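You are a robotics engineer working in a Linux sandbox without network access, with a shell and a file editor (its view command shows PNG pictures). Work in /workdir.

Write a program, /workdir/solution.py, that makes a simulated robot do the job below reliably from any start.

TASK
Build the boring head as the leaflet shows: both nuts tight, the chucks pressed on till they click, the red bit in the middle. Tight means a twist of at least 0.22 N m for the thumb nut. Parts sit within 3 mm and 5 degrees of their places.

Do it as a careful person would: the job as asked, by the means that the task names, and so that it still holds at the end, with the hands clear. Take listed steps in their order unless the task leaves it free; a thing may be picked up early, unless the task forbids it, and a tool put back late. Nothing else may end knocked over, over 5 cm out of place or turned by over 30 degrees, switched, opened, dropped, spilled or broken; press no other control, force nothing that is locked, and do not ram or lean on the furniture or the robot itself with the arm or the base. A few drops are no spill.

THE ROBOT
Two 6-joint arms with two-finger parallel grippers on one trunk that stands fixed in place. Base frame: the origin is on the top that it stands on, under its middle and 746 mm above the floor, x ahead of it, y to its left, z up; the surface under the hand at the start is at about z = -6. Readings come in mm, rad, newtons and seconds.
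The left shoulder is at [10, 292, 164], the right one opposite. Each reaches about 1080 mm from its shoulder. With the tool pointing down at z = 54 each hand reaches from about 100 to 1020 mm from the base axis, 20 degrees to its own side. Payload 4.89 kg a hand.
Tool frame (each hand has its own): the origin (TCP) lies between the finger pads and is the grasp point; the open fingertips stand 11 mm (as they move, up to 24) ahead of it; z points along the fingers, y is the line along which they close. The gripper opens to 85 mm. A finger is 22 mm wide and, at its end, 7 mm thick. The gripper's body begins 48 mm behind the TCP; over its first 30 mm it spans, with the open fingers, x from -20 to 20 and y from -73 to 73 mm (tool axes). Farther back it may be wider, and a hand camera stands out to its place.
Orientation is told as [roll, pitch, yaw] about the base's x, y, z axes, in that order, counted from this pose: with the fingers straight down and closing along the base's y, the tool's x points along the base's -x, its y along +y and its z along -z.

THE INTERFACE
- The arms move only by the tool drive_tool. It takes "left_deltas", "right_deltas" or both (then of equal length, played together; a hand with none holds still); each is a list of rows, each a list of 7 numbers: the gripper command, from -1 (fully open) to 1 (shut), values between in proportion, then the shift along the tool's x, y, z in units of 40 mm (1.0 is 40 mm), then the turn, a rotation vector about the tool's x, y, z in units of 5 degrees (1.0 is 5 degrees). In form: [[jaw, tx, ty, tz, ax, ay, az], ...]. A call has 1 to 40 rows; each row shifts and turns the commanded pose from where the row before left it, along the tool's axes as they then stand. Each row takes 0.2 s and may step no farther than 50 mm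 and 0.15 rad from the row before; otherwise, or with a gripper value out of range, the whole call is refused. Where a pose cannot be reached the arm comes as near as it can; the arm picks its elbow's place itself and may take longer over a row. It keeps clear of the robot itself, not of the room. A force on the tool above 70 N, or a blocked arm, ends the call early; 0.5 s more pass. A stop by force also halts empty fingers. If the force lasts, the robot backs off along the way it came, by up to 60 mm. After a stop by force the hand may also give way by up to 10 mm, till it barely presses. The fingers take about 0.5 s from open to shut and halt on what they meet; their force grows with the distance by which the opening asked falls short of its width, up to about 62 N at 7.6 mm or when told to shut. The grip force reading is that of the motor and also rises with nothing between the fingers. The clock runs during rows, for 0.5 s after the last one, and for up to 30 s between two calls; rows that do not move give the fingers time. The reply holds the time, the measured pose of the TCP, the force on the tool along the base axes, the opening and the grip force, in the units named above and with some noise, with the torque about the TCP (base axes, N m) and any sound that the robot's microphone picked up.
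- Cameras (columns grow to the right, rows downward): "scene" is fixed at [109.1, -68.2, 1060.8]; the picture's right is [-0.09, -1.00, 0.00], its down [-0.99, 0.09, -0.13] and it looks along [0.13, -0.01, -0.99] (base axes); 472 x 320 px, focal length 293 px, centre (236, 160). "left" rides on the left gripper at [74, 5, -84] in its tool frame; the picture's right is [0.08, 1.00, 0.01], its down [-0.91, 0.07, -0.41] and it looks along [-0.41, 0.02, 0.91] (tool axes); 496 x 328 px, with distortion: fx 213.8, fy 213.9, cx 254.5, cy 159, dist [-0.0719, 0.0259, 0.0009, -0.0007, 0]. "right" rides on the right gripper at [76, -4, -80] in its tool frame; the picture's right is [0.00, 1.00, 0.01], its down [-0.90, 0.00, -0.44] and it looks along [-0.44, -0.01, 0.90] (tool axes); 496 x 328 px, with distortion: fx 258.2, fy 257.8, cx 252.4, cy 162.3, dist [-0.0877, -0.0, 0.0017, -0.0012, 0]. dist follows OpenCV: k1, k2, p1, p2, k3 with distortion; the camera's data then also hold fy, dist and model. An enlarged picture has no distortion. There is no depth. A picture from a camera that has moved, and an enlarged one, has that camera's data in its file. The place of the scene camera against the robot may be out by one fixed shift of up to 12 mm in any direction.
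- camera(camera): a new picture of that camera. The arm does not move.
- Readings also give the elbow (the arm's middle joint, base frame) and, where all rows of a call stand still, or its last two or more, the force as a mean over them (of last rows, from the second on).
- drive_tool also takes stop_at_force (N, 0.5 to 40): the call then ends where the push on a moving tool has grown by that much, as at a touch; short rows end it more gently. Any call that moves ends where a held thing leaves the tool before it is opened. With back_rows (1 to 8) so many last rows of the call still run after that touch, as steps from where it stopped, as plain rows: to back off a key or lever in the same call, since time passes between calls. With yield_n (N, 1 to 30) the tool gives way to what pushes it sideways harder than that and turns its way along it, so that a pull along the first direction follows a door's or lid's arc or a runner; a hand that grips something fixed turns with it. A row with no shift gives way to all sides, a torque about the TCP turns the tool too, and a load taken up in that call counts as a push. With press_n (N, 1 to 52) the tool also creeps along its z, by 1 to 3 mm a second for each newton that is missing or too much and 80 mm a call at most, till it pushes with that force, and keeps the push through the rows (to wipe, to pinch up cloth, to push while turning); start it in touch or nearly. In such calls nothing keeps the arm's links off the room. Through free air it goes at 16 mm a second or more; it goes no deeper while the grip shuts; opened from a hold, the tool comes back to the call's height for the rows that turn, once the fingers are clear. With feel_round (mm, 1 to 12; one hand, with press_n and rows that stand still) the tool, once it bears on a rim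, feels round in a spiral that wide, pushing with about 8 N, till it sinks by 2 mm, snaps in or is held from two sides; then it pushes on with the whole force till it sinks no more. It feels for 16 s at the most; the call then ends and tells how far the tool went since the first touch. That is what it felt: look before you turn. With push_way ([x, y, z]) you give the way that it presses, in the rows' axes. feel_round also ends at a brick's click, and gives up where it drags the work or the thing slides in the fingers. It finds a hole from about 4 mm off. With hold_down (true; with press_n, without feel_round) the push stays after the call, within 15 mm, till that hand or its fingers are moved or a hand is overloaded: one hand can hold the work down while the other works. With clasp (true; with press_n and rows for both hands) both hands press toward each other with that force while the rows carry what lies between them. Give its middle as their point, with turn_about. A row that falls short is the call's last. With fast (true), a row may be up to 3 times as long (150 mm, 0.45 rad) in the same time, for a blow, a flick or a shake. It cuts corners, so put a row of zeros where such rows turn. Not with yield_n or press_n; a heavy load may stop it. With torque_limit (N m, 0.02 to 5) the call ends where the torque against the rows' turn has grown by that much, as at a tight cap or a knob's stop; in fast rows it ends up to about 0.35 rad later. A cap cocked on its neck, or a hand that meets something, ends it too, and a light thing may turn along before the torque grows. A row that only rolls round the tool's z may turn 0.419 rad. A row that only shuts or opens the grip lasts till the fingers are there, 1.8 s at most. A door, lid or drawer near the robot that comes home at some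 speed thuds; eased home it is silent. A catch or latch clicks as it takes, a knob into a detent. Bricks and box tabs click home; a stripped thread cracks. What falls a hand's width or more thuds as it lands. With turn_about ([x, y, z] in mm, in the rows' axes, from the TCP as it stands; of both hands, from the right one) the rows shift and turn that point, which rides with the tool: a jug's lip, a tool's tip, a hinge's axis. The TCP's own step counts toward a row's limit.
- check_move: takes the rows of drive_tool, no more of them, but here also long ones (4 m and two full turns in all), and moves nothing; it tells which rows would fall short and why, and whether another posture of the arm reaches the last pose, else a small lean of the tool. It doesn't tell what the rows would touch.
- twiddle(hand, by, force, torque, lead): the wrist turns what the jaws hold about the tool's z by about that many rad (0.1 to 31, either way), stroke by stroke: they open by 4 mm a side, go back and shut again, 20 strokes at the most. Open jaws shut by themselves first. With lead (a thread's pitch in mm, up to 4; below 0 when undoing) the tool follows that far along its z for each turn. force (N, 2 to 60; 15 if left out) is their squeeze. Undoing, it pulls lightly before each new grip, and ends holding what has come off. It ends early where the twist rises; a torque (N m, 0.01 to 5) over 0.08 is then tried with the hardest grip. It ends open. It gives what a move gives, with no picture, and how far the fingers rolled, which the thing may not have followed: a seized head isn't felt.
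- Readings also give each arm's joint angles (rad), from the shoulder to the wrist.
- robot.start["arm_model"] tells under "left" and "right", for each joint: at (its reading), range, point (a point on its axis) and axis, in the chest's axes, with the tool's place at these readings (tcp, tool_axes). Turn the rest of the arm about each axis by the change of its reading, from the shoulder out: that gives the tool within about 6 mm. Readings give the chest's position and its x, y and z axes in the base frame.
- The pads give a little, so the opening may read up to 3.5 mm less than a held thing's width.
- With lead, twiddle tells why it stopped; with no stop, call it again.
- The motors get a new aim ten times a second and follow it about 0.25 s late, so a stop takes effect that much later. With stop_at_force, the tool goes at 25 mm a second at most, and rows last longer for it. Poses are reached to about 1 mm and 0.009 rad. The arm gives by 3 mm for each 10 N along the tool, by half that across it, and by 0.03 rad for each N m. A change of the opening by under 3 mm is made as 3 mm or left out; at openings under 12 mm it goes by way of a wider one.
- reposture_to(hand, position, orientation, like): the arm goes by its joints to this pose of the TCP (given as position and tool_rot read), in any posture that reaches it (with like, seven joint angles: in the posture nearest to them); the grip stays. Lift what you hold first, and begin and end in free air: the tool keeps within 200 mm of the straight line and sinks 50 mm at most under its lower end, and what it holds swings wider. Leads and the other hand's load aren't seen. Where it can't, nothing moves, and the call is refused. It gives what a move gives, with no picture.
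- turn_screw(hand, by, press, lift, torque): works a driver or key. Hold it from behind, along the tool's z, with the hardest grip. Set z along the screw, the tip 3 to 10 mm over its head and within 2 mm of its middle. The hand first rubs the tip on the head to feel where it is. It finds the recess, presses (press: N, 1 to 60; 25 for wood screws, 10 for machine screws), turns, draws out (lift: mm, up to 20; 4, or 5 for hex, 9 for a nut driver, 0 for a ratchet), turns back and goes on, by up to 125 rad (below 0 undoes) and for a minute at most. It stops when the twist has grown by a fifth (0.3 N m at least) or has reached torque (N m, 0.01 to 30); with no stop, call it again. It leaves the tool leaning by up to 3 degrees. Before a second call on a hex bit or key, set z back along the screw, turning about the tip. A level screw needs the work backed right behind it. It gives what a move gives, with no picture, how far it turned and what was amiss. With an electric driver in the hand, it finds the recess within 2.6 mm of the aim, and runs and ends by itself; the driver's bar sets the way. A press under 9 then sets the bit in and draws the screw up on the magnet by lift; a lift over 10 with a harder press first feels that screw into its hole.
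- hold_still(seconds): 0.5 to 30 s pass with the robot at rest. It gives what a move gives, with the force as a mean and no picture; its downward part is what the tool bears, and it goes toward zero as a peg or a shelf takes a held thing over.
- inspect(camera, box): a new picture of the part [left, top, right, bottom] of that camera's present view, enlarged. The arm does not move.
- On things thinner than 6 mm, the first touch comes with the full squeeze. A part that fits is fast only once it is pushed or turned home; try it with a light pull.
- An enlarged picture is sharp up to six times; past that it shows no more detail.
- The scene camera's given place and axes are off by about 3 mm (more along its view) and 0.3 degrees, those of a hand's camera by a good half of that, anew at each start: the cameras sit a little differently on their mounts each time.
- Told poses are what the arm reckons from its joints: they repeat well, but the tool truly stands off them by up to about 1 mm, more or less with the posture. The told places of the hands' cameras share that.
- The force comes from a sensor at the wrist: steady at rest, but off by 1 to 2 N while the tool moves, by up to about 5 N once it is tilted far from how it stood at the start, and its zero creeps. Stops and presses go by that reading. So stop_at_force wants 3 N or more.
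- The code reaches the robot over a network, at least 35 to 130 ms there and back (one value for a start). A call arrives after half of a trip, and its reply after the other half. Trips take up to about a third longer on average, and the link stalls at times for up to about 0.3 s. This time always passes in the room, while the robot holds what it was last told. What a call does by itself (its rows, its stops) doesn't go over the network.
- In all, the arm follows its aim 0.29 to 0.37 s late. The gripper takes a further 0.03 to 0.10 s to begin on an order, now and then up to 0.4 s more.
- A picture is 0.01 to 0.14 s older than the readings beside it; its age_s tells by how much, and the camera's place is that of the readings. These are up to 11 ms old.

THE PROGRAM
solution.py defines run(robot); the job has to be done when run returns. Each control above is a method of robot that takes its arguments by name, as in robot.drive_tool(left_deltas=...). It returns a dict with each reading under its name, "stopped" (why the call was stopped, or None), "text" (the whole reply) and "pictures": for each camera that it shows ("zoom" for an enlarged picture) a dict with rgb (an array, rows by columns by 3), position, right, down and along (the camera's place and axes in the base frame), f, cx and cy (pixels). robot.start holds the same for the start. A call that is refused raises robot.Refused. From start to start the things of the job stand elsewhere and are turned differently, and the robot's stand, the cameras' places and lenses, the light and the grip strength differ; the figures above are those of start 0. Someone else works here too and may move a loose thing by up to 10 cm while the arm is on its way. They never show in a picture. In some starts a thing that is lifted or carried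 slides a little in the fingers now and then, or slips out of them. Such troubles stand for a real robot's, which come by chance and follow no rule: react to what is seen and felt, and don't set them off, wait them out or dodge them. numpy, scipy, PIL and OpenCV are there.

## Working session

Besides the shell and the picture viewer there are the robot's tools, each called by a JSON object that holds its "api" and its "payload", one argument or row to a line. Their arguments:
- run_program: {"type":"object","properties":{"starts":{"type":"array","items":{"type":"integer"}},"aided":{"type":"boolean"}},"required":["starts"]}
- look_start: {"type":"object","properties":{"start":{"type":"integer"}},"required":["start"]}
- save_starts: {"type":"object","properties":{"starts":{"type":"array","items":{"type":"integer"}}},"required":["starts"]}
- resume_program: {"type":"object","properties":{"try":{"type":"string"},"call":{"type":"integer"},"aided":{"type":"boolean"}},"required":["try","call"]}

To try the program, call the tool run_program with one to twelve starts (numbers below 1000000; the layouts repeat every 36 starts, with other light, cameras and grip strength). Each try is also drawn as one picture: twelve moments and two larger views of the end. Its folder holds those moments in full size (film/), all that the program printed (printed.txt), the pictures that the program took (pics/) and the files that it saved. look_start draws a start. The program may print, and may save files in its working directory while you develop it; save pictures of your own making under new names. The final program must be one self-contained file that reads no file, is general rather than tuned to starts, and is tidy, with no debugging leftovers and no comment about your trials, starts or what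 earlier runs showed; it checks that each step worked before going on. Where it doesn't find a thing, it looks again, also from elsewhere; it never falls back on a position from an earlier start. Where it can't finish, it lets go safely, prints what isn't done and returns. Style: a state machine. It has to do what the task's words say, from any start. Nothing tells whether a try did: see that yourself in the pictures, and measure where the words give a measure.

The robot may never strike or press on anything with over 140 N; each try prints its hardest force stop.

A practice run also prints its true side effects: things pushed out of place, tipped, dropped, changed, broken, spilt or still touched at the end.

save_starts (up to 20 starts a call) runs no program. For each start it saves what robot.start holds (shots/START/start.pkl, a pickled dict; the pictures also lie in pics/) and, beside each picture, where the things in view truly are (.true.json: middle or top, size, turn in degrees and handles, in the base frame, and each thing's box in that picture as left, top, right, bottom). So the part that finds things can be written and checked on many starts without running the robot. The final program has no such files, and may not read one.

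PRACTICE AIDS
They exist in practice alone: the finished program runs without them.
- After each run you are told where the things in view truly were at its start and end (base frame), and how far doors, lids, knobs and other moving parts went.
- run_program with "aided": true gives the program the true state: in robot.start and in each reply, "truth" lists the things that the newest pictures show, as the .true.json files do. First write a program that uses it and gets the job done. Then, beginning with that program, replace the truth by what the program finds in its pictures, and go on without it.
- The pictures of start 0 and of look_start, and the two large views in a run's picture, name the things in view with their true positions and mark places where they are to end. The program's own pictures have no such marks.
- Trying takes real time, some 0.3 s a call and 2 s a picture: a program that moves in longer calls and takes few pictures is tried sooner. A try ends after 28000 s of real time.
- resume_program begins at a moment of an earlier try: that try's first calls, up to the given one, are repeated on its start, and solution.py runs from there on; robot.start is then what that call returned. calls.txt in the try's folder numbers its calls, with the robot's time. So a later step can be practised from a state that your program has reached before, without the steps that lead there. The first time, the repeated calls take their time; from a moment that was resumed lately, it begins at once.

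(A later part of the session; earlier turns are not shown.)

```bash
cd /workdir && grep . runs/015_start0/printed.txt | sed "s/  */ /g" | cut -c1-220 | sed -n '75,400p'
```

```text
250s #159 >PICK l bearing
 plans 23 0.3s 1.5 (26, 5, 0, 0) o39 True
 #162 dr stop_5 p[383.3 301.6 22.5] F[-1 0 0] o38.8 
 inhand bearing 0.79 [-0.7 0.2 0.8] rot [ 0. 0.3 -0.1] TRUE[ 0.1 -0.3 -0.5] t0
258s #165 >INSERT l bearing
 inhand bearing 0.75 [-0.5 -0.1 0.5] rot [-0. 0.8 0.2] TRUE[0.6 0.1 0. ] t0
 #170 dr stop_8 p[289.6 -58.3 49.4] F[ 0 -1 0] o24.0 TOUCH 
 #171 dr stop_30 p[289.6 -58.3 46.2] F[1 0 1] o24.0 TOUCH 
 foot-home bearing [ 0.2 -0.4 0.9]
271s #172 >FASTEN l bearing
 #177 dr stop_4 p[289. -58.3 52.5] F[0 0 1] o0.0 TOUCH 
 #178 dr press52 p[289.2 -58.3 51.7] F[-9 12 52] o0.0 
 touch -0.11
281s #179 >CHECK l bearing
 fit check bearing 0.77 [289.4 -58.5 22.5] t0 y-11 moved [ 0.4 -0.3 0.2]
The bearing at +38 mm is seated.
 checked TRUE[ 0. 0.2 -0.3] t0
282s #181 >CHOOSE l bearing
282s #181 >EXAMINE l spindle
 plans 23 0.3s 1.1 (10, 30, 0, 0) o24 True
 plans 23 0.3s 1.5 (10, 30, 0, 0) o24 True
 confirm True spindle 0.81 [388.3 -1. 23.6] t0 y9 moved [ 1. 0.4 -0.8] TRUE[-0.3 0. 0.4] t0
286s #184 >PICK l spindle
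 plans 23 0.3s 1.1 (10, 30, 0, 0) o24 True
 confirm True spindle 0.79 [388.3 -0.9 24. ] t0 y9 moved [-0. 0.1 0.4] TRUE[-0.3 -0.1 0. ] t0
289s #187 >PICK l spindle
 plans 23 0.3s 1.1 (10, 30, 0, 0) o24 True
 #190 dr stop_5 p[388.4 -1. 47.4] F[ 0 -1 0] o23.2 
 inhand spindle 0.62 [-0.3 -0.1 -0.4] rot [ 0.2 -0.6 -0.8] TRUE[-0.3 -0.1 0. ] t0
298s #193 >INSERT l spindle
 inhand spindle 0.62 [-0.3 0.1 -0.5] rot [-0. -0. -0.9] TRUE[ 0.1 0.3 -0.2] t0
 #198 dr stop_8 p[ 275. -133.2 71.2] F[-1 0 1] o9.2 TOUCH 
 foot-home spindle [ 0.2 -0.1 0.7]
307s #199 >FASTEN l spindle
 #204 dr stop_4 p[ 275. -133.2 101.3] F[0 0 1] o0.0 TOUCH 
 #205 dr press52 p[ 275.8 -134.5 101. ] F[-5 7 53] o0.0 
 touch +0.11
317s #206 >CHECK l spindle
 fit check spindle 0.75 [ 275.1 -133.2 48.4] t0 y-11 moved [ 0.3 -0.2 1.3]
The spindle at -38 mm is seated.
 checked TRUE[ 1.1 -0. -0.1] t0
319s #208 >CHOOSE l spindle
319s #208 >EXAMINE l spindle
 plans 22 0.3s 1.2 (10, 30, 0, 0) o24 True
 plans 22 0.3s 1.4 (10, 30, 0, 0) o24 True
 confirm True spindle 0.84 [ 436.3 -195.8 23.3] t0 y2 moved [ 0.4 0.2 -1.2] TRUE[ 0.7 -0.2 0.7] t0
333s #213 >PICK r spindle
 plans 22 0.3s 1.2 (10, 30, 0, 0) o24 True
 confirm True spindle 0.81 [ 436.4 -195.8 23.9] t0 y2 moved [ 0. -0. 0.6] TRUE[ 0.6 -0.2 0.1] t0
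336s #216 >PICK r spindle
 plans 22 0.3s 1.1 (10, 30, 0, 0) o24 True
 #219 dr stop_5 p[ 436.9 -196.2 46.1] F[0 0 1] o23.2 
 inhand spindle 0.64 [-0.2 0.2 -0.7] rot [-0.1 -1. -1. ] TRUE[ 0.6 -0.2 0.1] t0
344s #222 >INSERT r spindle
 inhand spindle 0.67 [-0.3 -0. -0. ] rot [ 0. -0.7 -0.6] TRUE[-0.3 0.2 0. ] t0
 #227 dr stop_8 p[282.6 -95.5 69.8] F[0 0 0] o9.6 TOUCH 
 foot-home spindle [0.3 0. 0.5]
353s #228 >FASTEN r spindle
 #233 dr stop_4 p[282.7 -95.6 100.7] F[-1 -1 1] o0.0 TOUCH 
 #234 dr press52 p[284.4 -94.3 100.8] F[-6 -3 53] o0.0 
 touch +0.21
364s #235 >CHECK r spindle
 fit check spindle 0.80 [282. -95.7 48. ] t0 y45 moved [ 0.1 -0.1 0.9]
The spindle at +0 mm is seated.
 checked TRUE[ 1.1 0.6 -0.1] t0
365s #237 >CHOOSE r spindle
365s #237 >EXAMINE r spindle
 plans 23 0.3s 1.5 (10, 30, 0, 0) o24 True
 plans 23 0.3s 1.2 (10, 30, 0, 0) o24 True
 confirm True spindle 0.80 [256.1 110.1 23.5] t0 y15 moved [ 1.2 0.2 -0.6] TRUE[-0.1 -0.1 0.5] t0
371s #242 >PICK r spindle
 plans 23 0.3s 1.2 (10, 30, 0, 0) o24 True
 confirm True spindle 0.81 [256.1 110.1 23.6] t0 y-8 moved [-0. 0. 0.1] TRUE[-0.1 -0.1 0.4] t0
374s #245 >PICK r spindle
 plans 23 0.3s 1.1 (10, 30, 0, 0) o24 True
 #248 dr stop_5 p[256.4 109.6 44.8] F[0 0 0] o23.6 
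 inhand spindle 0.66 [-0.1 0.1 -0.8] rot [-0.1 -0.4 -0.3] TRUE[-0.1 -0.1 0.4] t0
383s #251 >INSERT r spindle
 inhand spindle 0.66 [-0.2 0. -0.6] rot [-0. -0.9 -0.2] TRUE[ 0.5 -0. 0.1] t0
 #256 dr stop_8 p[289.3 -58.4 68.7] F[ 0 -1 1] o9.2 TOUCH 
 foot-home spindle [-0. -0. 0.2]
392s #257 >FASTEN r spindle
 #262 dr stop_4 p[290. -58.4 100.5] F[0 0 1] o0.0 TOUCH 
 #263 dr press52 p[290. -58. 100.3] F[-6 -5 50] o0.0 
 touch -0.29
402s #264 >CHECK r spindle
 fit check spindle 0.75 [289. -58.2 47.8] t0 y-10 moved [ 0. -0.1 0.7]
The spindle at +38 mm is seated.
 checked TRUE[ 0. 0.2 -0.1] t0
404s #266 >CHOOSE r spindle
404s #266 >EXAMINE r cover
 plans 6 0.1s 1.5 (56, 8, 0, 0) o67 True
 plans 6 0.1s 1.7 (56, 8, 0, 0) o67 True
 confirm True cover 0.86 [489.6 -6.3 8. ] t0 y77 moved [ 0.7 0.5 -0.3] TRUE[ 0.4 0.3 -0. ] t0
410s #271 >PICK r cover
 plans 6 0.1s 1.7 (56, 8, 0, 0) o67 True
 confirm True cover 0.85 [489.8 -6.4 8. ] t0 y77 moved [ 0.2 -0.1 0. ] TRUE[ 0.2 0.4 -0. ] t0
414s #274 >PICK r cover
 plans 6 0.1s 1.1 (56, 8, 0, 0) o67 True
 #277 dr stop_5 p[490.4 -6.4 21.8] F[0 0 0] o67.2 
 inhand cover 0.83 [-0.1 0.1 -0.6] rot [ 0. 0.2 -0.1] TRUE[ 0.2 0.4 -0. ] t0
423s #280 >INSERT r cover
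 inhand cover 0.83 [-0.1 0.1 -0.5] rot [0. 0. 0.] TRUE[-0. 0.4 -0.2] t0
 #285 dr stop_8 p[282.1 -95.8 50.5] F[-1 0 -2] o53.2 TOUCH 
 foot-home cover [-0.2 -0.1 0.1]
436s #286 >FASTEN r cover
439s #288 >CHECK r cover
 fit check cover 0.80 [282.2 -95.6 36.5] t0 y79 moved [ 0.3 -0. -0. ]
The cover at +0 mm is seated.
 checked TRUE[ 0.1 0.6 -0.6] t0
440s #290 >CHOOSE r cover
440s #290 >EXAMINE r washer
 plans 19 0.4s 1.9 (22, 1.1, 0, 0) o35 True
 plans 23 0.4s 1.6 (22, 1.1, 0, 0) o35 True
 confirm True washer 0.75 [ 296.4 -290.1 18.9] t20 y-82 moved [ 0.4 0.9 -3.1] TRUE[ 0.6 -0.9 2.1] t0
445s #293 >PICK r washer
 plans 0 0.2s
PICK: the right hand has no way to take the washer
445s #293 >RECOVER r washer
448s #295 >CHOOSE r washer
448s #295 >EXAMINE r washer
 plans 14 0.3s 2.1 (22, 1.1, 0, 0) o35 True
 plans 18 0.4s 4.9 (22, 1.1, 0, 0) o35 True
 confirm True washer 0.81 [ 288.6 -332.2 15.4] t0 y0 moved [-0.2 0.9 -6.7] TRUE[ 0.4 -0.8 5.6] t0
451s #298 >PICK r washer
 plans 2 0.2s 9.1 (22, 3.6, 15, 0) o35 True
 confirm True washer 0.77 [ 289.2 -332.6 19.4] t20 y-167 moved [ 0.6 -0.4 4. ] TRUE[-0.2 -0.4 1.6] t0
457s #301 >PICK r washer
 plans 0 0.0s
PICK: the right hand has no way to take the washer
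457s #301 >RECOVER r washer
461s #303 >CHOOSE r washer
461s #303 >EXAMINE r washer
 plans 0 0.3s
 plans 0 0.0s
 confirm True washer 0.80 [ 288.6 -332.8 15.5] t0 y0 moved [-0.6 -0.2 -3.9] TRUE[ 0.4 -0.2 5.5] t0
476s #309 >PICK l washer
 plans 2 0.4s 8.6 (22, 3.6, 15, 0) o35 True
 confirm True washer 0.76 [ 288.7 -332.8 21. ] t0 y0 moved [ 0. -0. 5.5] TRUE[ 0.3 -0.2 -0. ] t0
479s #312 >PICK l washer
 plans 14 0.3s 1.6 (22, 1.1, 0, 0) o35 True
 #315 dr stop_5 p[ 288.7 -332.9 41.6] F[0 0 0] o35.6 
 inhand washer 0.70 [-0.3 0.1 -0.3] rot [0.2 1.8 0. ] TRUE[ 0.3 -0.2 -0. ] t0
488s #318 >INSERT l washer
 inhand washer 0.72 [-0.5 0. -0.2] rot [ 0. 2.5 -0. ] TRUE[ 0.8 -0.2 -0.1] t1
 #323 dr stop_8 p[ 266.2 -177.8 75.4] F[-1 0 2] o20.8 TOUCH 
 foot-home washer [-0.1 0.1 -0.3]
498s #324 >FASTEN l washer
501s #326 >CHECK l washer
 fit check washer 0.73 [ 266.6 -177.8 52.9] t0 y-26 moved [0.2 0.1 0.1]
The washer at -84 mm is seated.
 checked TRUE[ 0.6 -0.2 0.3] t0
502s #328 >CHOOSE l washer
502s #328 >EXAMINE l washer
 plans 2 0.3s 11.8 (22, 3.6, 15, 0) o35 True
 plans 0 0.2s
 confirm True washer 0.80 [ 296.4 -290.8 15.3] t0 y0 moved [-0.4 -0.6 -3.6] TRUE[-29.4 112.8 37.7] t0
506s #331 >PICK l washer
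 plans 12 0.4s 4.5 (22, 1.1, 0, 0) o35 True
 confirm True washer 0.75 [ 296.4 -290.9 21.2] t0 y0 moved [-0. -0.1 5.9] TRUE[ 0.6 -0.1 -0.2] t0
513s #334 >PICK l washer
 plans 19 0.4s 1.0 (22, 1.1, 0, 0) o35 True
 #337 dr stop_5 p[ 296.5 -291.2 41.9] F[0 1 1] o35.2 
 inhand washer 0.69 [-0.3 -0.2 -0.2] rot [-0.1 2.5 0.1] TRUE[ 0.6 -0.1 -0.2] t0
522s #340 >INSERT l washer
 inhand washer 0.72 [-0.3 -0. 0.4] rot [-0. 2.3 0. ] TRUE[ 0.4 -0.4 0.1] t0
 #345 dr stop_8 p[297.6 -13.6 74.9] F[0 0 0] o19.6 TOUCH 
 foot-home washer [ 0.3 -0.3 1.5]
533s #346 >FASTEN l washer
536s #348 >CHECK l washer
 fit check washer 0.69 [297.5 -13.5 51.8] t0 y-26 moved [ 0.1 -0.2 -1. ]
The washer at +84 mm is seated.
 checked TRUE[ 0.6 -0.7 0.3] t0
537s #350 >CHOOSE l washer
537s #350 >EXAMINE l nut
 plans 22 0.3s 1.1 (29.3, 6, 0, 0) o42 True
 plans 23 0.4s 1.6 (29.3, 6, 0, 0) o42 True
 confirm True nut 0.72 [189.5 20.3 1.4] t0 y-0 moved [ 0.7 0. -0.2] TRUE[ 0.5 0.7 -0.4] t0
544s #355 >PICK l nut
 plans 22 0.4s 1.2 (29.3, 6, 0, 0) o42 True
 confirm True nut 0.75 [189.6 20.4 1.4] t0 y-0 moved [0.1 0.1 0. ] TRUE[ 0.4 0.6 -0.4] t0
547s #358 >PICK l nut
 plans 22 0.4s 1.1 (29.3, 6, 0, 0) o42 True
 #361 dr stop_5 p[189.6 20.3 23.5] F[0 1 0] o42.0 
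 inhand nut 0.66 [-0.2 0.2 0.2] rot [ 0. 0.8 -0.3] TRUE[ 0.4 0.6 -0.4] t0
557s #364 >INSERT l nut
 inhand nut 0.65 [-0. -0. 0.4] rot [ 0. 1.5 -0.2] TRUE[ 0.4 0.3 -0.1] t0
 #369 dr stop_8 p[ 266.7 -178. 93. ] F[0 0 1] o28.0 TOUCH 
 foot-home nut [ 0.4 -0. 8.6]
566s #370 >FASTEN l nut
 #372 tw p[ 266.5 -177.4 90.8] F[0 0 0] o41.6 ['fingers rolled: 17.104', 'strokes: 6']
 #373 tw p[ 266.8 -177.8 88. ] F[0 0 0] o41.6 ['fingers rolled: 15.708', 'strokes: 6']
 #374 tw p[ 266.4 -178.1 84.9] F[0 0 0] o41.6 the twist at the wrist rose to the torque asked for ['fingers rolled: 11.572', 'strokes: 6']
759s #376 >CHECK l nut
 fit check nut 0.67 [ 266.4 -177.7 61.8] t0 y-26 moved [ 0. 0.1 -0.4]
The nut at -84 mm is seated.
 checked TRUE[ 0.6 -0.2 -0.2] t0
760s #378 >CHOOSE l nut
760s #378 >EXAMINE l nut
 plans 16 0.4s 1.1 (29.3, 6, 0, 0) o42 True
 plans 13 0.4s 5.6 (29.3, 7, 15, 0) o42 True
 confirm True nut 0.70 [ 216.7 -251.6 1.4] t0 y-0 moved [ 0.3 0.8 -0.9] TRUE[ 0.3 -0.4 -0.4] t0
773s #383 >PICK l nut
 plans 16 0.4s 1.1 (29.3, 6, 0, 0) o42 True
 confirm True nut 0.74 [ 216.5 -251.5 1.4] t0 y-0 moved [-0.2 0.1 0. ] TRUE[ 0.5 -0.5 -0.4] t0
775s #386 >PICK l nut
 plans 16 0.4s 1.0 (29.3, 6, 0, 0) o42 True
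 #389 dr stop_5 p[ 216.8 -252. 21.9] F[0 0 1] o42.0 
 inhand nut 0.66 [ 0.2 0.4 -0. ] rot [ 0.1 0.6 -0.1] TRUE[ 0.5 -0.5 -0.4] t0
784s #392 >INSERT l nut
 inhand nut 0.68 [-0.2 0.1 -0.2] rot [-0. 0.8 0. ] TRUE[-0.3 -0.3 0.5] t0
 #397 dr stop_8 p[297.5 -13.6 91.5] F[0 1 1] o28.0 TOUCH 
 foot-home nut [-0.1 0. 8.6]
793s #398 >FASTEN l nut
 #400 tw p[297.6 -13.2 88.1] F[-1 0 0] o41.6 ['fingers rolled: 21.118', 'strokes: 7']
 #401 tw p[297.8 -13.5 84.4] F[1 0 0] o41.6 ['fingers rolled: 15.708', 'strokes: 6']
 #402 tw p[297.7 -13.1 82.3] F[1 0 1] o42.0 the twist at the wrist rose to the torque asked for ['fingers rolled: 8.412', 'strokes: 5']
973s #404 >CHECK l nut
 fit check nut 0.72 [297.4 -13.3 62.3] t0 y49 moved [-0. 0. 0.1]
The nut at +84 mm is seated.
 checked TRUE[-0.4 0.3 -0.2] t0
974s #406 >CHOOSE l nut
974s #406 >EXAMINE l chuck
 plans 20 1.1s 35.5 (18, 30, 90, 7) o31 False
 plans 22 1.0s 35.8 (18, 30, 90, 7) o31 False
 confirm True chuck 0.75 [179.8 -86.8 3.5] t93 y72 moved [ 0.5 0.3 -0.8] TRUE[ 0.2 0.8 -0.5] t93
980s #409 >PICK l chuck
 plans 20 1.1s 36.0 (18, 30, 90, 7) o31 False
 confirm True chuck 0.75 [179.6 -86.9 3.5] t93 y72 moved [-0.2 -0. 0. ] TRUE[ 0.4 0.9 -0.5] t93
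984s #412 >PICK l chuck
 plans 20 1.1s 35.8 (18, 30, 90, 7) o31 False
 #415 dr stop_5 p[178.1 -94. 20.7] F[0 0 0] o31.2 
 inhand chuck 0.74 [-1. -0.6 1.9] rot [-0.1 -0.8 1.1] TRUE[ 0.4 0.9 -0.5] t93
994s #418 >LAY_DOWN l chuck
 inhand chuck 0.78 [-0.9 -0. 1.9] rot [ 0. -0.8 0.1] TRUE[ 0.8 0.2 -0.6] t93
 #422 dr stop_4 p[162.6 -85.8 20.9] F[0 0 1] o16.8 TOUCH 
1002s #424 >CHOOSE l chuck
1002s #424 >EXAMINE l chuck
 plans 23 1.1s 35.8 (18, 30, 90, 7) o31 False
 plans 18 0.9s 36.2 (18, 30, 90, 7) o31 False
 confirm True chuck 0.72 [169.8 -81. 3.5] t93 y58 moved [ 3.5 -1.5 0. ] TRUE[ 0.2 -0. -1.5] t92
1008s #427 >PICK l chuck
 plans 22 1.1s 36.3 (18, 30, 90, 7) o31 False
 confirm True chuck 0.73 [169.7 -81. 3.5] t93 y58 moved [-0.1 0. 0. ] TRUE[ 0.3 -0. -1.5] t92
1013s #430 >PICK l chuck
 plans 22 1.2s 35.8 (18, 30, 90, 7) o31 False
 #433 dr stop_5 p[166.2 -87.2 20.6] F[0 0 0] o31.2 
 inhand chuck 0.76 [-1.4 -0.2 2.6] rot [-0.1 -1.3 0.4] TRUE[ 0.3 -0. -0.5] t93
1023s #436 >LAY_DOWN l chuck
 inhand chuck 0.76 [-1.2 -0.1 2.4] rot [ 0. -1.2 -0.5] TRUE[ 0.5 0.1 -1. ] t92
 #440 dr stop_4 p[162.9 -85.5 20.5] F[0 0 1] o15.6 TOUCH 
1031s #442 >CHOOSE l chuck
1031s #442 >EXAMINE l chuck
 plans 23 1.2s 35.8 (18, 30, 90, 7) o31 False
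 plans 18 0.9s 36.3 (18, 30, 90, 7) o31 False
 confirm True chuck 0.71 [166.5 -79.2 3.5] t93 y60 moved [-0.1 0.1 0.1] TRUE[ 0.5 0.2 -1.5] t92
1037s #445 >PICK l chuck
 plans 23 1.1s 36.3 (18, 30, 90, 7) o31 False
 confirm True chuck 0.75 [166.4 -79.2 3.5] t93 y60 moved [-0.1 0. 0. ] TRUE[ 0.6 0.2 -1.5] t92
1042s #448 >PICK l chuck
 plans 23 1.2s 35.8 (18, 30, 90, 7) o31 False
 #451 dr stop_5 p[162.7 -85.6 21.3] F[0 0 1] o30.8 
 inhand chuck 0.76 [-1. -0.2 2.5] rot [ 0.1 -1.1 -0.2] TRUE[ 0.6 0.2 -1.5] t92
1052s #454 >LAY_DOWN l chuck
 inhand chuck 0.78 [-1. -0.1 2.8] rot [ 0. -1.3 -0.4] TRUE[ 0.8 0.4 -1.3] t92
 #458 dr stop_4 p[163. -85.1 21.3] F[0 0 1] o15.6 TOUCH 
1060s #460 >CHOOSE l chuck
1060s #460 >EXAMINE l chuck
 plans 24 1.2s 35.8 (18, 30, 90, 7) o31 False
 plans 18 0.9s 36.2 (18, 30, 90, 7) o31 False
 confirm True chuck 0.69 [166.8 -78.1 3.4] t93 y63 moved [ 0.2 0.6 -0. ] TRUE[ 0.2 0.1 -1.4] t92
1066s #463 >PICK l chuck
 plans 23 1.2s 36.3 (18, 30, 90, 7) o31 False
 confirm True chuck 0.72 [166.7 -78.1 3.4] t93 y63 moved [-0.1 -0. 0. ] TRUE[ 0.3 0.1 -1.4] t92
1071s #466 >PICK l chuck
 plans 24 1.1s 35.8 (18, 30, 90, 7) o31 False
 #469 dr stop_5 p[163.4 -84. 20.7] F[0 0 0] o31.2 
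 inhand chuck 0.74 [-1.4 -0.1 2.3] rot [ 0.1 -0.6 -0.1] TRUE[ 0.3 0.1 -1.4] t92
1081s #472 >LAY_DOWN l chuck
 inhand chuck 0.76 [-1.4 0. 2.7] rot [-0. -1.2 -0.1] TRUE[ 0.2 0.2 -0.9] t93
 #476 dr stop_4 p[163.2 -86. 21. ] F[0 0 0] o15.6 TOUCH 
1089s #478 >CHOOSE l chuck
1089s #478 >EXAMINE l chuck
 plans 23 1.2s 35.7 (18, 30, 90, 7) o31 False
 plans 18 0.9s 36.2 (18, 30, 90, 7) o31 False
 confirm True chuck 0.70 [166.2 -80.2 3.5] t93 y59 moved [-0.4 0.1 -0.1] TRUE[-0.2 0.2 -1.5] t92
1095s #481 >PICK l chuck
 plans 23 1.2s 36.3 (18, 30, 90, 7) o31 False
 confirm True chuck 0.71 [166. -80.1 3.5] t93 y60 moved [-0.2 0.1 0. ] TRUE[ 0. 0.1 -1.5] t92
1100s #484 >PICK l chuck
 plans 23 1.2s 35.8 (18, 30, 90, 7) o31 False
 #487 dr stop_5 p[161.9 -86.9 20.7] F[0 0 1] o31.6 
 inhand chuck 0.75 [-1.4 0.1 2.3] rot [-0.3 -1.1 -0.4] TRUE[ 0. 0.1 -0.5] t92
1110s #490 >LAY_DOWN l chuck
 inhand chuck 0.78 [-1. -0.1 2.3] rot [ 0. -1.5 -0.3] TRUE[ 0.4 0.7 -0.5] t93
 #494 dr stop_4 p[163. -86. 20.5] F[ 0 -1 1] o15.6 TOUCH 
1118s #496 >CHOOSE l chuck
1118s #496 >EXAMINE l chuck
 plans 23 1.1s 35.9 (18, 30, 90, 7) o31 False
 plans 18 0.9s 36.3 (18, 30, 90, 7) o31 False
 confirm True chuck 0.70 [167. -79. 3.5] t93 y60 moved [0. 0.3 0.2] TRUE[ 0. -0. -1.5] t92
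1124s #499 >PICK l chuck
 plans 23 1.1s 36.3 (18, 30, 90, 7) o31 False
 confirm True chuck 0.74 [166.9 -78.9 3.5] t93 y60 moved [-0.1 0. 0. ] TRUE[ 0.1 -0.1 -1.5] t92
1130s #502 >PICK l chuck
 plans 23 1.2s 35.8 (18, 30, 90, 7) o31 False
 #505 dr stop_5 p[163.3 -85.5 20.3] F[0 0 0] o31.6 
 inhand chuck 0.76 [-1.2 -0.2 2.2] rot [ 0.1 -0.9 -0. ] TRUE[ 0.1 -0.1 -1.5] t92
1140s #508 >LAY_DOWN l chuck
 inhand chuck 0.77 [-1.3 0. 2.4] rot [ 0. -1.3 -0.2] TRUE[-0.1 0.8 -1.2] t93
 #512 dr stop_4 p[162.6 -85.9 20.3] F[ 0 -1 1] o15.6 TOUCH 
1148s #514 >CHOOSE l chuck
1148s #514 >EXAMINE l chuck
 plans 23 1.1s 35.8 (18, 30, 90, 7) o31 False
 plans 18 0.9s 36.2 (18, 30, 90, 7) o31 False
 confirm True chuck 0.68 [166.3 -79.7 3.5] t93 y60 moved [-0.1 -0.4 -0. ] TRUE[ 0.7 0.7 -1.5] t92
1154s #517 >PICK l chuck
 plans 23 1.2s 36.3 (18, 30, 90, 7) o31 False
 confirm True chuck 0.73 [166.3 -79.8 3.5] t93 y60 moved [-0. -0. 0.] TRUE[ 0.7 0.8 -1.5] t92
1159s #520 >PICK l chuck
 plans 23 1.1s 35.8 (18, 30, 90, 7) o31 False
 #523 dr stop_5 p[162.9 -86. 20.6] F[0 0 0] o31.6 
 inhand chuck 0.76 [-1.2 -0. 2.7] rot [-0. -0.6 0.6] TRUE[ 0.7 0.8 -1.5] t92
1169s #526 >LAY_DOWN l chuck
 inhand chuck 0.77 [-1.1 -0.1 2.6] rot [-0. -1.1 -0.4] TRUE[ 0. 0.6 -1.4] t92
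 #530 dr stop_4 p[162.5 -84.9 20.6] F[0 0 1] o15.6 TOUCH 
```

```bash
cd /workdir && grep . runs/015_start6/printed.txt | sed "s/  */ /g" | cut -c1-200 | awk '/The nut at \+/{f=1} f' | grep -v CHOOSE | head -150
```

```text
The nut at +86 mm is seated.
 checked TRUE[ 0.1 -0.7 0.2] t0
929s #445 >EXAMINE r chuck
 plans 11 0.5s 36.6 (18, 30, 90, 7) o32 False
 plans 9 0.6s 16.3 (18, 24, 46, -0.5) o32 False
 confirm True chuck 0.64 [ 31.6 119. 9.3] t93 y-63 moved [ 0.2 -0.4 0.3] TRUE[-0.6 -0. -0.3] t93
940s #450 >PICK r chuck
 plans 11 0.6s 16.1 (18, 24, 46, -0.5) o32 False
 confirm True chuck 0.65 [ 31.5 119.1 9.3] t93 y-63 moved [-0. 0.1 0. ] TRUE[-0.5 -0.1 -0.3] t93
943s #453 >PICK r chuck
 plans 11 0.6s 15.9 (18, 24, 46, -0.5) o32 False
 #456 dr stop_5 p[ 23.3 136.3 26.3] F[-1 0 0] o31.6 
 inhand chuck 0.77 [-0.8 0.2 0.5] rot [-0.1 -1.2 -1. ] TRUE[ 0.5 -0.1 -0.3] t93
952s #459 >LAY_DOWN r chuck
 inhand chuck 0.80 [-1.4 -0. 1.7] rot [ 0. -0.5 0.1] TRUE[0.2 0.3 0.5] t1
 SLID
957s #462 >LAY_DOWN r chuck
 inhand chuck 0.79 [-0.8 -0. -0.3] rot [ 0. -1.8 0.2] TRUE[-0.2 -1. 0.5] t1
 #466 dr stop_4 p[131.2 125.3 40.2] F[0 1 1] o17.6 TOUCH 
965s #468 >EXAMINE r chuck
 plans 23 0.4s 2.2 (18, 20, 0, 0) o32 True
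 plans 22 0.4s 1.5 (18, 20, 0, 0) o32 True
 confirm True chuck 0.70 [131.7 143.3 21.8] t0 y-0 moved [ 0.5 -1.3 0.3] TRUE[-0.7 -0.3 0.2] t0
972s #473 >PICK r chuck
 plans 22 0.4s 1.1 (18, 20, 0, 0) o32 True
 confirm True chuck 0.78 [131.2 143.3 21.8] t0 y-0 moved [-0.5 -0. 0. ] TRUE[-0.2 -0.3 0.2] t0
975s #476 >PICK r chuck
 plans 22 0.4s 1.1 (18, 20, 0, 0) o32 True
 #479 dr stop_5 p[131.1 143.8 43.8] F[0 1 1] o31.2 
 inhand chuck 0.78 [-0.6 -0.1 0.2] rot [ 0. -1. 0.3] TRUE[ 0.8 -0.3 0.2] t0
984s #482 >INSERT r chuck
 inhand chuck 0.80 [-0.5 -0.1 0. ] rot [ 0. -0.9 0.3] TRUE[-0. -0.3 0.4] t0
 #487 dr stop_8 p[245.5 -1.4 108.5] F[-1 0 6] o16.8 ['heard: snap']
 foot-home chuck [ 0.5 -0.1 0.3]
993s #488 >FASTEN r chuck
 #493 dr stop_4 p[245.5 -1.7 132.8] F[0 0 2] o0.0 TOUCH 
 #494 dr press52 p[247. -0.2 132.8] F[-5 -4 52] o0.0 
 touch +0.02
1004s #495 >CHECK r chuck
 fit check chuck 0.73 [246.4 -1.1 86.5] t0 y-6 moved [1.2 0.8 0.5]
The chuck at -39 mm is seated.
 checked TRUE[1.8 1. 0.9] t1
1005s #497 >EXAMINE r chuck
 plans 0 0.3s
 plans 9 0.4s 36.3 (18, 28, 65, 3) o32 False
 confirm True chuck 0.73 [ 154.9 -233.3 9.3] t93 y-178 moved [ 0.1 0.3 -0.6] TRUE[ 0.1 0.3 -0.3] t93
1016s #502 >PICK r chuck
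 plans 3 0.3s 36.2 (18, 28, 65, 3) o32 False
 confirm True chuck 0.77 [ 154.9 -233.1 9.3] t93 y-178 moved [-0. 0.1 0. ] TRUE[ 0.1 0.1 -0.3] t93
1020s #505 >PICK r chuck
 plans 3 0.3s 36.0 (18, 28, 65, 3) o32 False
 #508 dr stop_5 p[ 169.9 -232.4 29.5] F[0 1 1] o31.6 
 inhand chuck 0.80 [-0.5 -0.1 0.9] rot [-0.2 -0.7 -0.9] TRUE[ 0.1 0.1 -0.3] t93
1028s #511 >LAY_DOWN r chuck
 inhand chuck 0.80 [-0.4 0. 1.3] rot [-0. -0.6 -0.1] TRUE[0.1 0.7 0. ] t93
 #515 dr stop_4 p[ 179.6 -143.6 29.4] F[0 1 1] o17.6 TOUCH 
1037s #517 >EXAMINE r chuck
 plans 14 0.9s 16.7 (18, 24, 46, -0.5) o32 False
 plans 11 0.7s 16.1 (18, 24, 46, -0.5) o32 False
 confirm True chuck 0.65 [ 169.3 -131.7 9.3] t93 y149 moved [2.6 4.5 0. ] TRUE[-0.3 -0.3 -0.3] t92
1040s #520 >PICK r chuck
 plans 19 0.9s 16.1 (18, 24, 46, -0.5) o32 False
 confirm True chuck 0.71 [ 169.3 -131.7 9.3] t93 y149 moved [0.1 0. 0. ] TRUE[-0.3 -0.3 -0.3] t92
1044s #523 >PICK r chuck
 plans 19 0.9s 16.1 (18, 24, 46, -0.5) o32 False
 #526 dr stop_5 p[ 185.5 -141.9 25.5] F[0 1 1] o31.2 
 inhand chuck 0.70 [-1.3 0.3 1.5] rot [-0.2 -0.3 -1.1] TRUE[-0.3 -0.3 -0.3] t92
1054s #529 >LAY_DOWN r chuck
 inhand chuck 0.77 [-1.1 -0. 0.2] rot [ 0. -1.2 0.6] TRUE[1.3 0.2 0.5] t0
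 SLID
1059s #532 >LAY_DOWN r chuck
 inhand chuck 0.77 [-0.4 -0. -0.6] rot [ 0. -1.4 0.3] TRUE[ 2.5 0.6 -1. ] t1
 SLID
1061s #535 >LAY_DOWN r chuck
 inhand chuck 0.74 [-2.5 0.1 4.6] rot [-0. 1.2 -0.4] TRUE[ 4.8 0.4 -1.2] t2
 SLID
1063s #538 >LAY_DOWN r chuck
 inhand chuck 0.77 [-2. 0.3 2.4] rot [ 0. -0.3 -0.6] TRUE[1.2 1. 0.4] t2
 #542 dr stop_4 p[ 137. -127.7 41.1] F[-1 -1 1] o16.0 TOUCH 
1070s #544 >EXAMINE r chuck
 plans 19 0.4s 1.7 (18, 20, 0, 0) o32 True
 plans 24 1.0s 4.2 (18, 24, 20, 2) o32 True
 confirm True chuck 0.80 [ 154.7 -127.7 21.9] t0 y-1 moved [ 1.4 0.9 -0.5] TRUE[ 0.3 -0.3 0.1] t0
1076s #547 >PICK r chuck
 plans 24 0.9s 4.1 (18, 24, 20, 2) o32 True
 confirm True chuck 0.82 [ 154.8 -127.7 21.9] t0 y1 moved [0.1 0. 0. ] TRUE[ 0.2 -0.3 0.1] t0
1079s #550 >PICK r chuck
 plans 23 0.9s 4.1 (18, 24, 20, 2) o32 True
 #553 dr stop_5 p[ 162.2 -126.5 44.2] F[0 1 1] o31.6 
 inhand chuck 0.76 [-0.3 0.3 0.1] rot [-0. -0.7 -0.5] TRUE[ 0.2 -0.3 0.1] t0
1088s #556 >INSERT r chuck
 inhand chuck 0.77 [-0.3 -0.1 0.5] rot [ 0. -0.5 -0.5] TRUE[0.3 0.1 0.4] t0
 #561 dr stop_8 p[255.9 41.4 109. ] F[ 0 1 -2] o17.2 TOUCH ['heard: snap']
 foot-home chuck [0.7 0.3 0.5]
1102s #562 >FASTEN r chuck
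 #567 dr stop_4 p[249.6 36.4 133.1] F[0 1 2] o0.0 TOUCH 
 #568 dr press52 p[250.2 37.7 132.7] F[-5 -6 50] o0.0 
 touch -0.08
1114s #569 >CHECK r chuck
 fit check chuck 0.75 [249.9 37.3 87.9] t0 y24 moved [0.8 0.3 1.8]
The chuck at +0 mm is seated.
 checked TRUE[0.8 1. 0.9] t1
1115s #571 >EXAMINE r chuck
 plans 38 1.1s 16.1 (18, 24, 46, -0.5) o32 False
 plans 35 1.2s 16.9 (18, 24, 46, -0.5) o32 False
 confirm True chuck 0.70 [442.3 316.9 9.3] t93 y70 moved [ 0.4 0.6 -1. ] TRUE[-0.3 0.1 -0.3] t93
1128s #576 >PICK l chuck
 plans 34 0.8s 16.4 (18, 24, 46, -0.5) o32 False
 confirm True chuck 0.77 [441.9 317. 9.3] t93 y70 moved [-0.3 0.2 0. ] TRUE[ 0.1 -0. -0.3] t93
1135s #579 >PICK l chuck
 plans 34 0.8s 16.0 (18, 24, 46, -0.5) o32 False
 #582 dr stop_5 p[434.8 298.6 26.4] F[ 3 -1 -1] o32.0 
 inhand chuck 0.74 [-1.4 0.4 2. ] rot [-0. 0.4 0.3] TRUE[ 0.1 1. -0.3] t93
1144s #585 >LAY_DOWN l chuck
 inhand chuck 0.78 [-1.3 0.1 2.3] rot [0. 0.7 1.4] TRUE[-0.2 0.5 0.2] t0
 #589 dr stop_4 p[421.4 174.6 40.9] F[ 0 -1 1] o17.6 TOUCH 
1156s #591 >EXAMINE l chuck
 plans 22 0.4s 1.4 (18, 20, 0, 0) o32 True
 plans 22 0.4s 1.4 (18, 20, 0, 0) o32 True
 confirm True chuck 0.74 [405.9 165.4 21.8] t0 y0 moved [ 0.2 -0.2 -0.1] TRUE[ 0.1 -0.4 0.2] t0
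1161s #594 >PICK l chuck
 plans 23 0.4s 1.1 (18, 20, 0, 0) o32 True
 confirm True chuck 0.79 [405.6 165.2 21.8] t0 y0 moved [-0.3 -0.2 0. ] TRUE[ 0.4 -0.2 0.2] t0
1164s #597 >PICK l chuck
 plans 23 0.4s 1.1 (18, 20, 0, 0) o32 True
 #600 dr stop_5 p[405.4 165.1 42.8] F[0 0 0] o31.6 
 inhand chuck 0.76 [-0.7 0. 0.3] rot [ 0.3 -0.9 -0.8] TRUE[ 0.4 -0.2 0.2] t0
1173s #603 >INSERT l chuck
 inhand chuck 0.78 [-0.8 0. 0.5] rot [ 0. -0.9 0.1] TRUE[ 0.5 -0.3 0.3] t0
 #608 dr stop_8 p[253.1 75.5 107.3] F[0 0 1] o17.6 TOUCH ['heard: snap']
 foot-home chuck [ 0.2 -0.1 0.3]
1182s #609 >FASTEN l chuck
 #614 dr stop_4 p[253.2 76.1 132.7] F[0 0 1] o0.0 TOUCH 
 #615 dr press52 p[255.1 74.1 132.6] F[-3 4 52] o0.0 
 touch +0.22
1192s #616 >CHECK l chuck
 fit check chuck 0.68 [254. 74.8 86.4] t0 y9 moved [ 0.8 -1.1 0.3]
The chuck at +39 mm is seated.
 checked TRUE[ 0.9 -0.9 0.9] t1
1193s #618 >EXAMINE l black bit
 plans 20 0.5s 1.4 (7.6, 38, 0, 0) o21 True
 plans 22 0.5s 1.4 (7.6, 38, 0, 0) o21 True
 confirm True black bit 0.51 [ 271.6 -246.4 39. ] t0 y0 moved [0.1 0.1 0.1] 
1205s #623 >PICK r black bit
 plans 22 0.5s 1.3 (7.6, 38, 0, 0) o21 True
 confirm True black bit 0.68 [ 271.5 -246.3 38.8] t0 y-0 moved [-0.1 0.1 -0.2] TRUE[-0.5 -0.7 -0.8] t0
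1210s #626 >PICK r black bit
 plans 22 0.4s 1.2 (7.6, 38, 0, 0) o21 True
 #629 dr stop_5 p[ 271.8 -245.9 67.1] F[0 1 1] o21.4 
 inhand black bit 0.48 [-0.1 -0.2 0.2] rot [ 0.1 0.8 -0.4] TRUE[-0.5 0.3 -0.8] t0
```

```bash
cd /workdir && cat tools/mock.py tools/cache.py; ls out | head -50; ls shots | tr '\n' ' '
```

```text
# kinematic stand-in for the robot, with things placed from saved truth; tests the planning alone
exec(open('/workdir/tools/env.py').read())
from scipy.spatial.transform import Rotation
class Mock:
    class Refused(Exception): pass
    def __init__(s,st):
        s.st=st;s.P={h:Pose(st[h+'_position'],tool_axes(0)) for h in('left','right')};s.o={'left':85,'right':85};s.start=s.reply();s.n=0
    def reply(s):
        r=dict(stopped=None,text='')
        for h,P in s.P.items():
            q=Linkage(1 if h=='left' else -1).joints(P,.2)
            r.update({h+'_position':list(P.p),h+'_tool_rot':list(Rotation.from_matrix(P.R@np.diag([-1.,1,-1])).as_euler('xyz')),h+'_joint angles':list(np.insert(q,2,0)),h+'_opening':s.o[h]})
        return r
    def camera(s,camera): return s.st
    def check_move(s,**k): return dict(text='every row is in reach')
    def drive_tool(s,**k):
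        h='left' if 'left_deltas' in k else 'right'
        for r in k[h+'_deltas']:
            r=np.array(r);assert norm(r[1:4])*40<50 and norm(r[4:])*5*DEG<.15;s.P[h]=s.P[h]*Pose(r[1:4]*40,turn(r[4:],5*DEG));s.o[h]=(1-r[0])*42.5;s.n+=1
        return s.reply()
if __name__=='__main__':
  import os
  for s in map(int,sys.argv[1:]):
    st=pickle.load(open(f'shots/{s}/start.pkl','rb'));rb=Mock(st);j=Job(rb);sc=j.scene
    sc.table,sc.scale,_,th=pickle.load(open(f'out/scene{s}.pkl','rb'));KK={k.name:k for k in list(globals().values()) if isinstance(k,Kind)};print('==',s)
    for n,p,R,q in th: sc.things.append(Thing(KK[n],Pose(p,R),sc.scale));sc.things[-1].score=q
    truth=pickle.load(open(f'runs/011_start{s}/log.pkl','rb'))[1];T=[true_thing(t,sc.scale) for t in truth if t['name'] in NAMES]
    d=np.median([u.middle-t.middle for t in sc.things for u in T if u.kind is t.kind and norm(u.middle-t.middle)<12],axis=0);sc.table+=d[2]
    for t in sc.things:t.pose=t.pose.shifted(d)
    for u in T:
        u.score=.9;low=u.surface(2)[:,2].min()-sc.table
        if low<3:u.pose=u.pose.shifted(-low*Z)
    sc.things=[t for t in sc.things if t.kind not in GRIPS and not(t.kind is LEAFLET and s in(18,73)) or t.kind in GRIPS and sum(u.kind is t.kind for u in T)<count_of(t.kind) and not any(clash(t,u) for u in T)]+T
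    sc.place_bench(Pose(j.housing.pose.p,attitude(wrap(j.housing.pose.yaw-np.pi/2,np.pi))))
    for a in j.arms:a.rise(400-a.pose.p[2])
    while j.todo:
        if j.choose() is State.SEARCH: print('missing',j.seat.kind.name);j.todo.pop(0);continue
        part=j.part;arms=sorted(j.arms,key=j.prospect)
        for a in arms:
            t0=time.time();n=rb.n;j.engage(a,part.middle);f=j.space().face(part.middle,170);t1=time.time();sp=j.space();pl=sp.plans(part,j.seat_poses());t2=time.time()
            p=next((p for p in pl[:60] if sp.reach(p.tool.shifted(HOVER*Z),p.opening)),None)
            if not(p and f and p.cost<7+31*(part.kind is CHUCK)+3*(part.kind is WASHER)) or time.time()-t0>6:
                print(f'{part.kind.name} {part.score:.2f} {part.middle.round()} t{part.pose.tilt/DEG:.0f} {a.name} face {f} {t1-t0:.1f}+{t2-t1:.1f}+{time.time()-t2:.1f}s rows {rb.n-n} plans {len(pl)}',p and (round(float(p.cost),1),tuple(p.grip)[:4],round(p.opening),p.direct,round(float(p.tool.R[2,1]),2)),a.other.pose.p.round())
            if p:break
        part.pose=j.seat_poses()[0];sc.seated.append(part);j.todo.pop(0)
# survey perception on the logged surveys; keeps the scenes for the planning mock
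exec(open('tools/env.py').read())
for s in map(int,sys.argv[1:]):
    log,truth=pickle.load(open(f'runs/011_start{s}/log.pkl','rb'));vs,arms=views_from(log,['survey'])
    sc=Scene();t0=time.time();sc.find_housing(vs)
    for a in arms.values(): fit(sc.of(HOUSING)[0],[v for v in vs if v.arm is a],slack((0,0,0),(0,0,0)),(3,2),arm=a)
    sc.find_large(vs);sc.find_small(vs)
    T=[true_thing(t,sc.scale) for t in truth if t['name'] in NAMES];o=[]
    for t in sc.things:
        u=min(T,key=lambda u:norm(u.middle-t.middle));d=norm(u.middle-t.middle)
        if not t.kind.large and not(u.kind is t.kind and d<8 and angle_between(u.pose.z,t.pose.z)<.3): o.append(f'{t.kind.name} {t.score:.2f} {t.middle.round()} ~{u.kind.name} {d:.0f} {angle_between(u.pose.z,t.pose.z)/DEG:.0f}deg')
    print(s,f'{time.time()-t0:.0f}s',[(t.kind.name,round(float(t.score),2)) for t in sc.large],'lacks',[k.name for k in GRIPS if sc.lacks(k)],'odd',o,'missed',[(u.kind.name,u.middle.round()) for u in T if not any(t.kind is u.kind and norm(t.middle-u.middle)<15 for t in sc.things)])
    pickle.dump((sc.table,sc.scale,sc.top,[(t.kind.name,t.pose.p,t.pose.R,t.score) for t in sc.things]),open(f'out/scene{s}.pkl','wb'))
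    top=sc.top;sc.top=Scene().top;ch=Chart(vs,sc)
    im=sum(sample(v.rgb,v.project(ch.points))*sh[...,None] for v,sh in zip(vs,ch.shown))/np.maximum(sum(ch.shown),1)[...,None]
    im=np.ascontiguousarray((im*np.where(top,1,.6)[...,None]).clip(0,255).astype(np.uint8)[:,:,::-1].transpose(1,0,2)[::-1,::-1]);cv2.putText(im,str(s),(3,20),0,.6,(0,255,255));cv2.imwrite(f'out/chart{s}.png',im)
a.png
b.png
c.png
chart14.png
chart15.png
chart17.png
chart18.png
chart19.png
chart4.png
chart7.png
chart73.png
chart8.png
chart9.png
m1.txt
m2.txt
scene14.pkl
scene15.pkl
scene17.pkl
scene18.pkl
scene19.pkl
scene4.pkl
scene7.pkl
scene73.pkl
scene8.pkl
scene9.pkl
0 1 10 11 12 13 14 15 16 17 18 19 2 3 36 37 4 40 44 5 52 53 54 6 7 72 73 8 9 
```

```bash
cd /workdir && grep . runs/015_start6/printed.txt | sed "s/  */ /g" | cut -c1-200 | awk '/The chuck at \+39/{f=1} f' | grep -v CHOOSE | sed -n '14,60p'; echo ======; grep . runs/015_start3/printed.txt | sed "s/  */ /g" | cut -c1-220 | grep -B3 -A6 -E "70 N|force on|F\[.* (6[0-9]|7[0-9])\]" | head -60
```

```text
1218s #632 >INSERT r black bit
 inhand black bit 0.65 [-0. -0.1 0. ] rot [ 0. 0.6 -0.5] TRUE[ 0.7 -0.6 -1.4] t0
 #637 dr stop_8 p[245.7 -1. 153.3] F[0 1 1] o7.4 TOUCH 
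 foot-home black bit [0.5 0.7 1.6]
1229s #638 >FASTEN r black bit
1232s #640 >CHECK r black bit
 fit check black bit 0.63 [246.4 -1.4 124.7] t0 y69 moved [1.2 0.6 1.4]
The black bit at -39 mm is seated.
 checked TRUE[0.8 1. 0.7] t1
1234s #642 >EXAMINE r red bit
 plans 21 0.6s 1.8 (7.6, 38, 0, 0) o21 True
 plans 15 0.5s 5.4 (7.6, 42, 20, 4) o21 True
 confirm False red bit 0.63 [ 263.9 -324.3 38.9] t0 y-0 moved [0. 0. 0.] 
1239s #645 >SEARCH r red bit
 found LACKS ['red bit']
1242s #651 >SEARCH r red bit
 found red bit 0.61 [ 263.9 -323.5 38.5] t0 y0 LACKS []
1248s #657 >EXAMINE r red bit
 plans 21 0.6s 1.8 (7.6, 38, 0, 0) o21 True
 plans 16 0.5s 5.5 (7.6, 42, 20, 4) o21 True
 confirm False red bit 0.61 [ 263.9 -323.5 38.5] t0 y0 moved [0. 0. 0.] TRUE[ 0.1 -0.5 -0.5] t0
1253s #660 >SEARCH r red bit
 found black bit 0.65 [ 267.6 -285.9 38.5] t0 y-0 LACKS ['red bit']
1256s #666 >SEARCH r red bit
 found black bit 0.66 [ 267.6 -285. 38.4] t0 y-0; red bit 0.61 [ 263.7 -323.6 38.5] t0 y0 LACKS []
1262s #672 >EXAMINE r red bit
 plans 21 0.6s 1.8 (7.6, 38, 0, 0) o21 True
 plans 15 0.4s 5.4 (7.6, 42, 20, 4) o21 True
 confirm False red bit 0.61 [ 263.7 -323.6 38.5] t0 y0 moved [0. 0. 0.] TRUE[ 0.3 -0.4 -0.5] t0
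1267s #675 >SEARCH r red bit
 found LACKS ['red bit']
1269s #681 >SEARCH r red bit
 found red bit 0.61 [ 263.8 -323.6 38.5] t0 y0 LACKS []
1276s #687 >EXAMINE r red bit
 plans 21 0.6s 1.8 (7.6, 38, 0, 0) o21 True
 plans 16 0.4s 5.4 (7.6, 42, 20, 4) o21 True
 confirm False red bit 0.61 [ 263.8 -323.6 38.5] t0 y0 moved [0. 0. 0.] TRUE[ 0.2 -0.4 -0.5] t0
1281s #690 >SEARCH r red bit
 found LACKS ['red bit']
1283s #696 >SEARCH r red bit
 found red bit 0.60 [ 263.9 -323.8 38.5] t0 y-0 LACKS []
1290s #702 >EXAMINE r red bit
 plans 21 0.6s 1.8 (7.6, 38, 0, 0) o21 True
 plans 16 0.5s 5.4 (7.6, 42, 20, 4) o21 True
 confirm False red bit 0.60 [ 263.9 -323.8 38.5] t0 y-0 moved [0. 0. 0.] TRUE[ 0.1 -0.2 -0.5] t0
1295s #705 >SEARCH r red bit
 found red bit 0.41 [ 271.6 -248.6 38.4] t0 y0 LACKS ['red bit']
======
 #274 dr stop_8 p[323.7 43.7 72.3] F[ 0 -1 -3] o9.1 TOUCH 
 foot-home spindle [ 0.5 -0.2 0.3]
396s #275 >FASTEN l spindle
 #280 dr stop_4 p[324. 43.5 103.7] F[ 1 0 -1] o0.0 the force on the tool passed its limit at 70 N (the readings are from after the stop) ['stops so far: 1, the hardest at 70 N']
 #281 dr press52 p[325.3 42.3 104.1] F[0 0 1] o0.0 the force on the tool passed its limit at 70 N (the readings are from after the stop) ['stops so far: 2, the hardest at 70 N']
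 #282 dr p[325.1 42.7 174.2] F[ 1 0 -1] o0.0 ['stops so far: 2, the hardest at 70 N']
 touch +0.90
406s #282 >CHECK l spindle
 #283 dr p[325.1 42.7 174. ] F[ 0 0 -1] o60.3 ['stops so far: 2, the hardest at 70 N']
 fit check spindle 0.77 [323.9 44. 50.2] t0 y-6 moved [ 0.4 -0.1 0.7]
The spindle at +38 mm is seated.
 checked TRUE[-0.5 -0.1 -0.5] t0
407s #284 >CHOOSE l spindle
407s #284 >EXAMINE l cover
 plans 6 0.1s 1.3 (56, 8, 0, 0) o67 True
 plans 6 0.1s 1.5 (56, 8, 0, 0) o67 True
 #286 dr p[380.8 517.8 403.8] F[ 1 0 -1] o85.3 ['stops so far: 2, the hardest at 70 N']
 #288 dr p[ 507.9 -163.3 130.1] F[ 0 1 -1] o85.3 ['stops so far: 2, the hardest at 70 N']
 confirm True cover 0.88 [ 444.1 -168.2 10.5] t0 y64 moved [ 0.5 0. -0.5] TRUE[-1.1 0.2 -0.5] t0
419s #289 >PICK r cover
 plans 6 0.1s 1.5 (56, 8, 0, 0) o67 True
 #291 dr p[ 443.8 -167.3 78.9] F[0 0 0] o67.1 ['stops so far: 2, the hardest at 70 N']
 confirm True cover 0.87 [ 444.1 -168. 10.5] t0 y64 moved [-0. 0.2 0. ] TRUE[-1.1 -0. -0.5] t0
423s #292 >PICK r cover
 plans 6 0.1s 1.1 (56, 8, 0, 0) o67 True
 #294 dr p[ 443.4 -168.1 79.2] F[0 0 0] o67.1 ['stops so far: 2, the hardest at 70 N']
 #295 dr stop_5 p[ 443.6 -168.1 23. ] F[0 0 0] o67.1 ['stops so far: 2, the hardest at 70 N']
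 #296 dr p[ 443.4 -168. 23.2] F[1 0 0] o53.3 ['stops so far: 2, the hardest at 70 N']
 inhand cover 0.85 [0. 0.1 0. ] rot [-0.4 -0.1 0. ] TRUE[-1.1 -0. -0.5] t0
 #298 dr p[ 443.4 -168.3 95.5] F[ 1 0 -5] o53.3 ['stops so far: 2, the hardest at 70 N']
432s #298 >INSERT r cover
 #300 dr p[319.9 6.9 127.7] F[ 1 0 -5] o53.3 ['stops so far: 2, the hardest at 70 N']
 inhand cover 0.83 [-0.3 0.1 -0.5] rot [ 0. 0. -0.1] TRUE[-0.6 0.2 0. ] t0
 #302 dr p[319.4 5.9 114.6] F[ 0 0 -4] o53.3 ['stops so far: 2, the hardest at 70 N']
 #303 dr stop_8 p[319.6 6.9 51.5] F[ 0 0 -3] o53.3 TOUCH ['stops so far: 2, the hardest at 70 N']
 #304 dr p[319.7 7. 51.5] F[0 0 0] o62.4 ['stops so far: 2, the hardest at 70 N']
 foot-home cover [ 0.4 0.7 -0.2]
445s #304 >FASTEN r cover
 #305 dr p[319.5 6.8 100.8] F[0 0 0] o62.4 ['stops so far: 2, the hardest at 70 N']
 #306 dr p[319.7 7.2 131. ] F[ 0 0 -1] o62.4 ['stops so far: 2, the hardest at 70 N']
447s #306 >CHECK r cover
 #307 dr p[319.7 7.1 130.9] F[ 0 0 -1] o59.5 ['stops so far: 2, the hardest at 70 N']
 fit check cover 0.85 [320.1 6.8 38.8] t0 y85 moved [ 0.2 0.6 -0.2]
The cover at +0 mm is seated.
 checked TRUE[-0.9 0.7 -0.9] t0
449s #308 >CHOOSE r cover
449s #308 >EXAMINE r washer
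 plans 22 0.4s 2.0 (22, 1.1, 0, 0) o35 True
 plans 23 0.4s 1.6 (22, 1.1, 0, 0) o35 True
 #310 dr p[ 378.7 -135. 91.6] F[0 0 0] o85.3 ['stops so far: 2, the hardest at 70 N']
 confirm True washer 0.81 [ 353.9 -189.9 17.2] t0 y0 moved [ 0.6 -0.1 -6.9] TRUE[-0.9 -0.1 5.8] t0
452s #311 >PICK r washer
 plans 15 0.4s 4.9 (22, 1.1, 0, 0) o29 True
 #313 dr p[ 353.3 -189.2 95.4] F[1 0 0] o29.1 ['stops so far: 2, the hardest at 70 N']
 confirm True washer 0.77 [ 353.9 -189.8 23.2] t0 y-0 moved [-0. 0.1 6. ] TRUE[-0.9 -0.2 -0.2] t0
457s #314 >PICK r washer
 plans 23 0.4s 1.7 (22, 1.1, 0, 0) o35 True
 #316 dr p[ 353. -189.2 100.4] F[0 0 0] o35.1 ['stops so far: 2, the hardest at 70 N']
 #317 dr stop_5 p[ 353. -190. 43.9] F[0 0 0] o35.1 ['stops so far: 2, the hardest at 70 N']
 #318 dr p[ 353.3 -189.6 45.6] F[0 0 5] o20.3 ['stops so far: 2, the hardest at 70 N']
```

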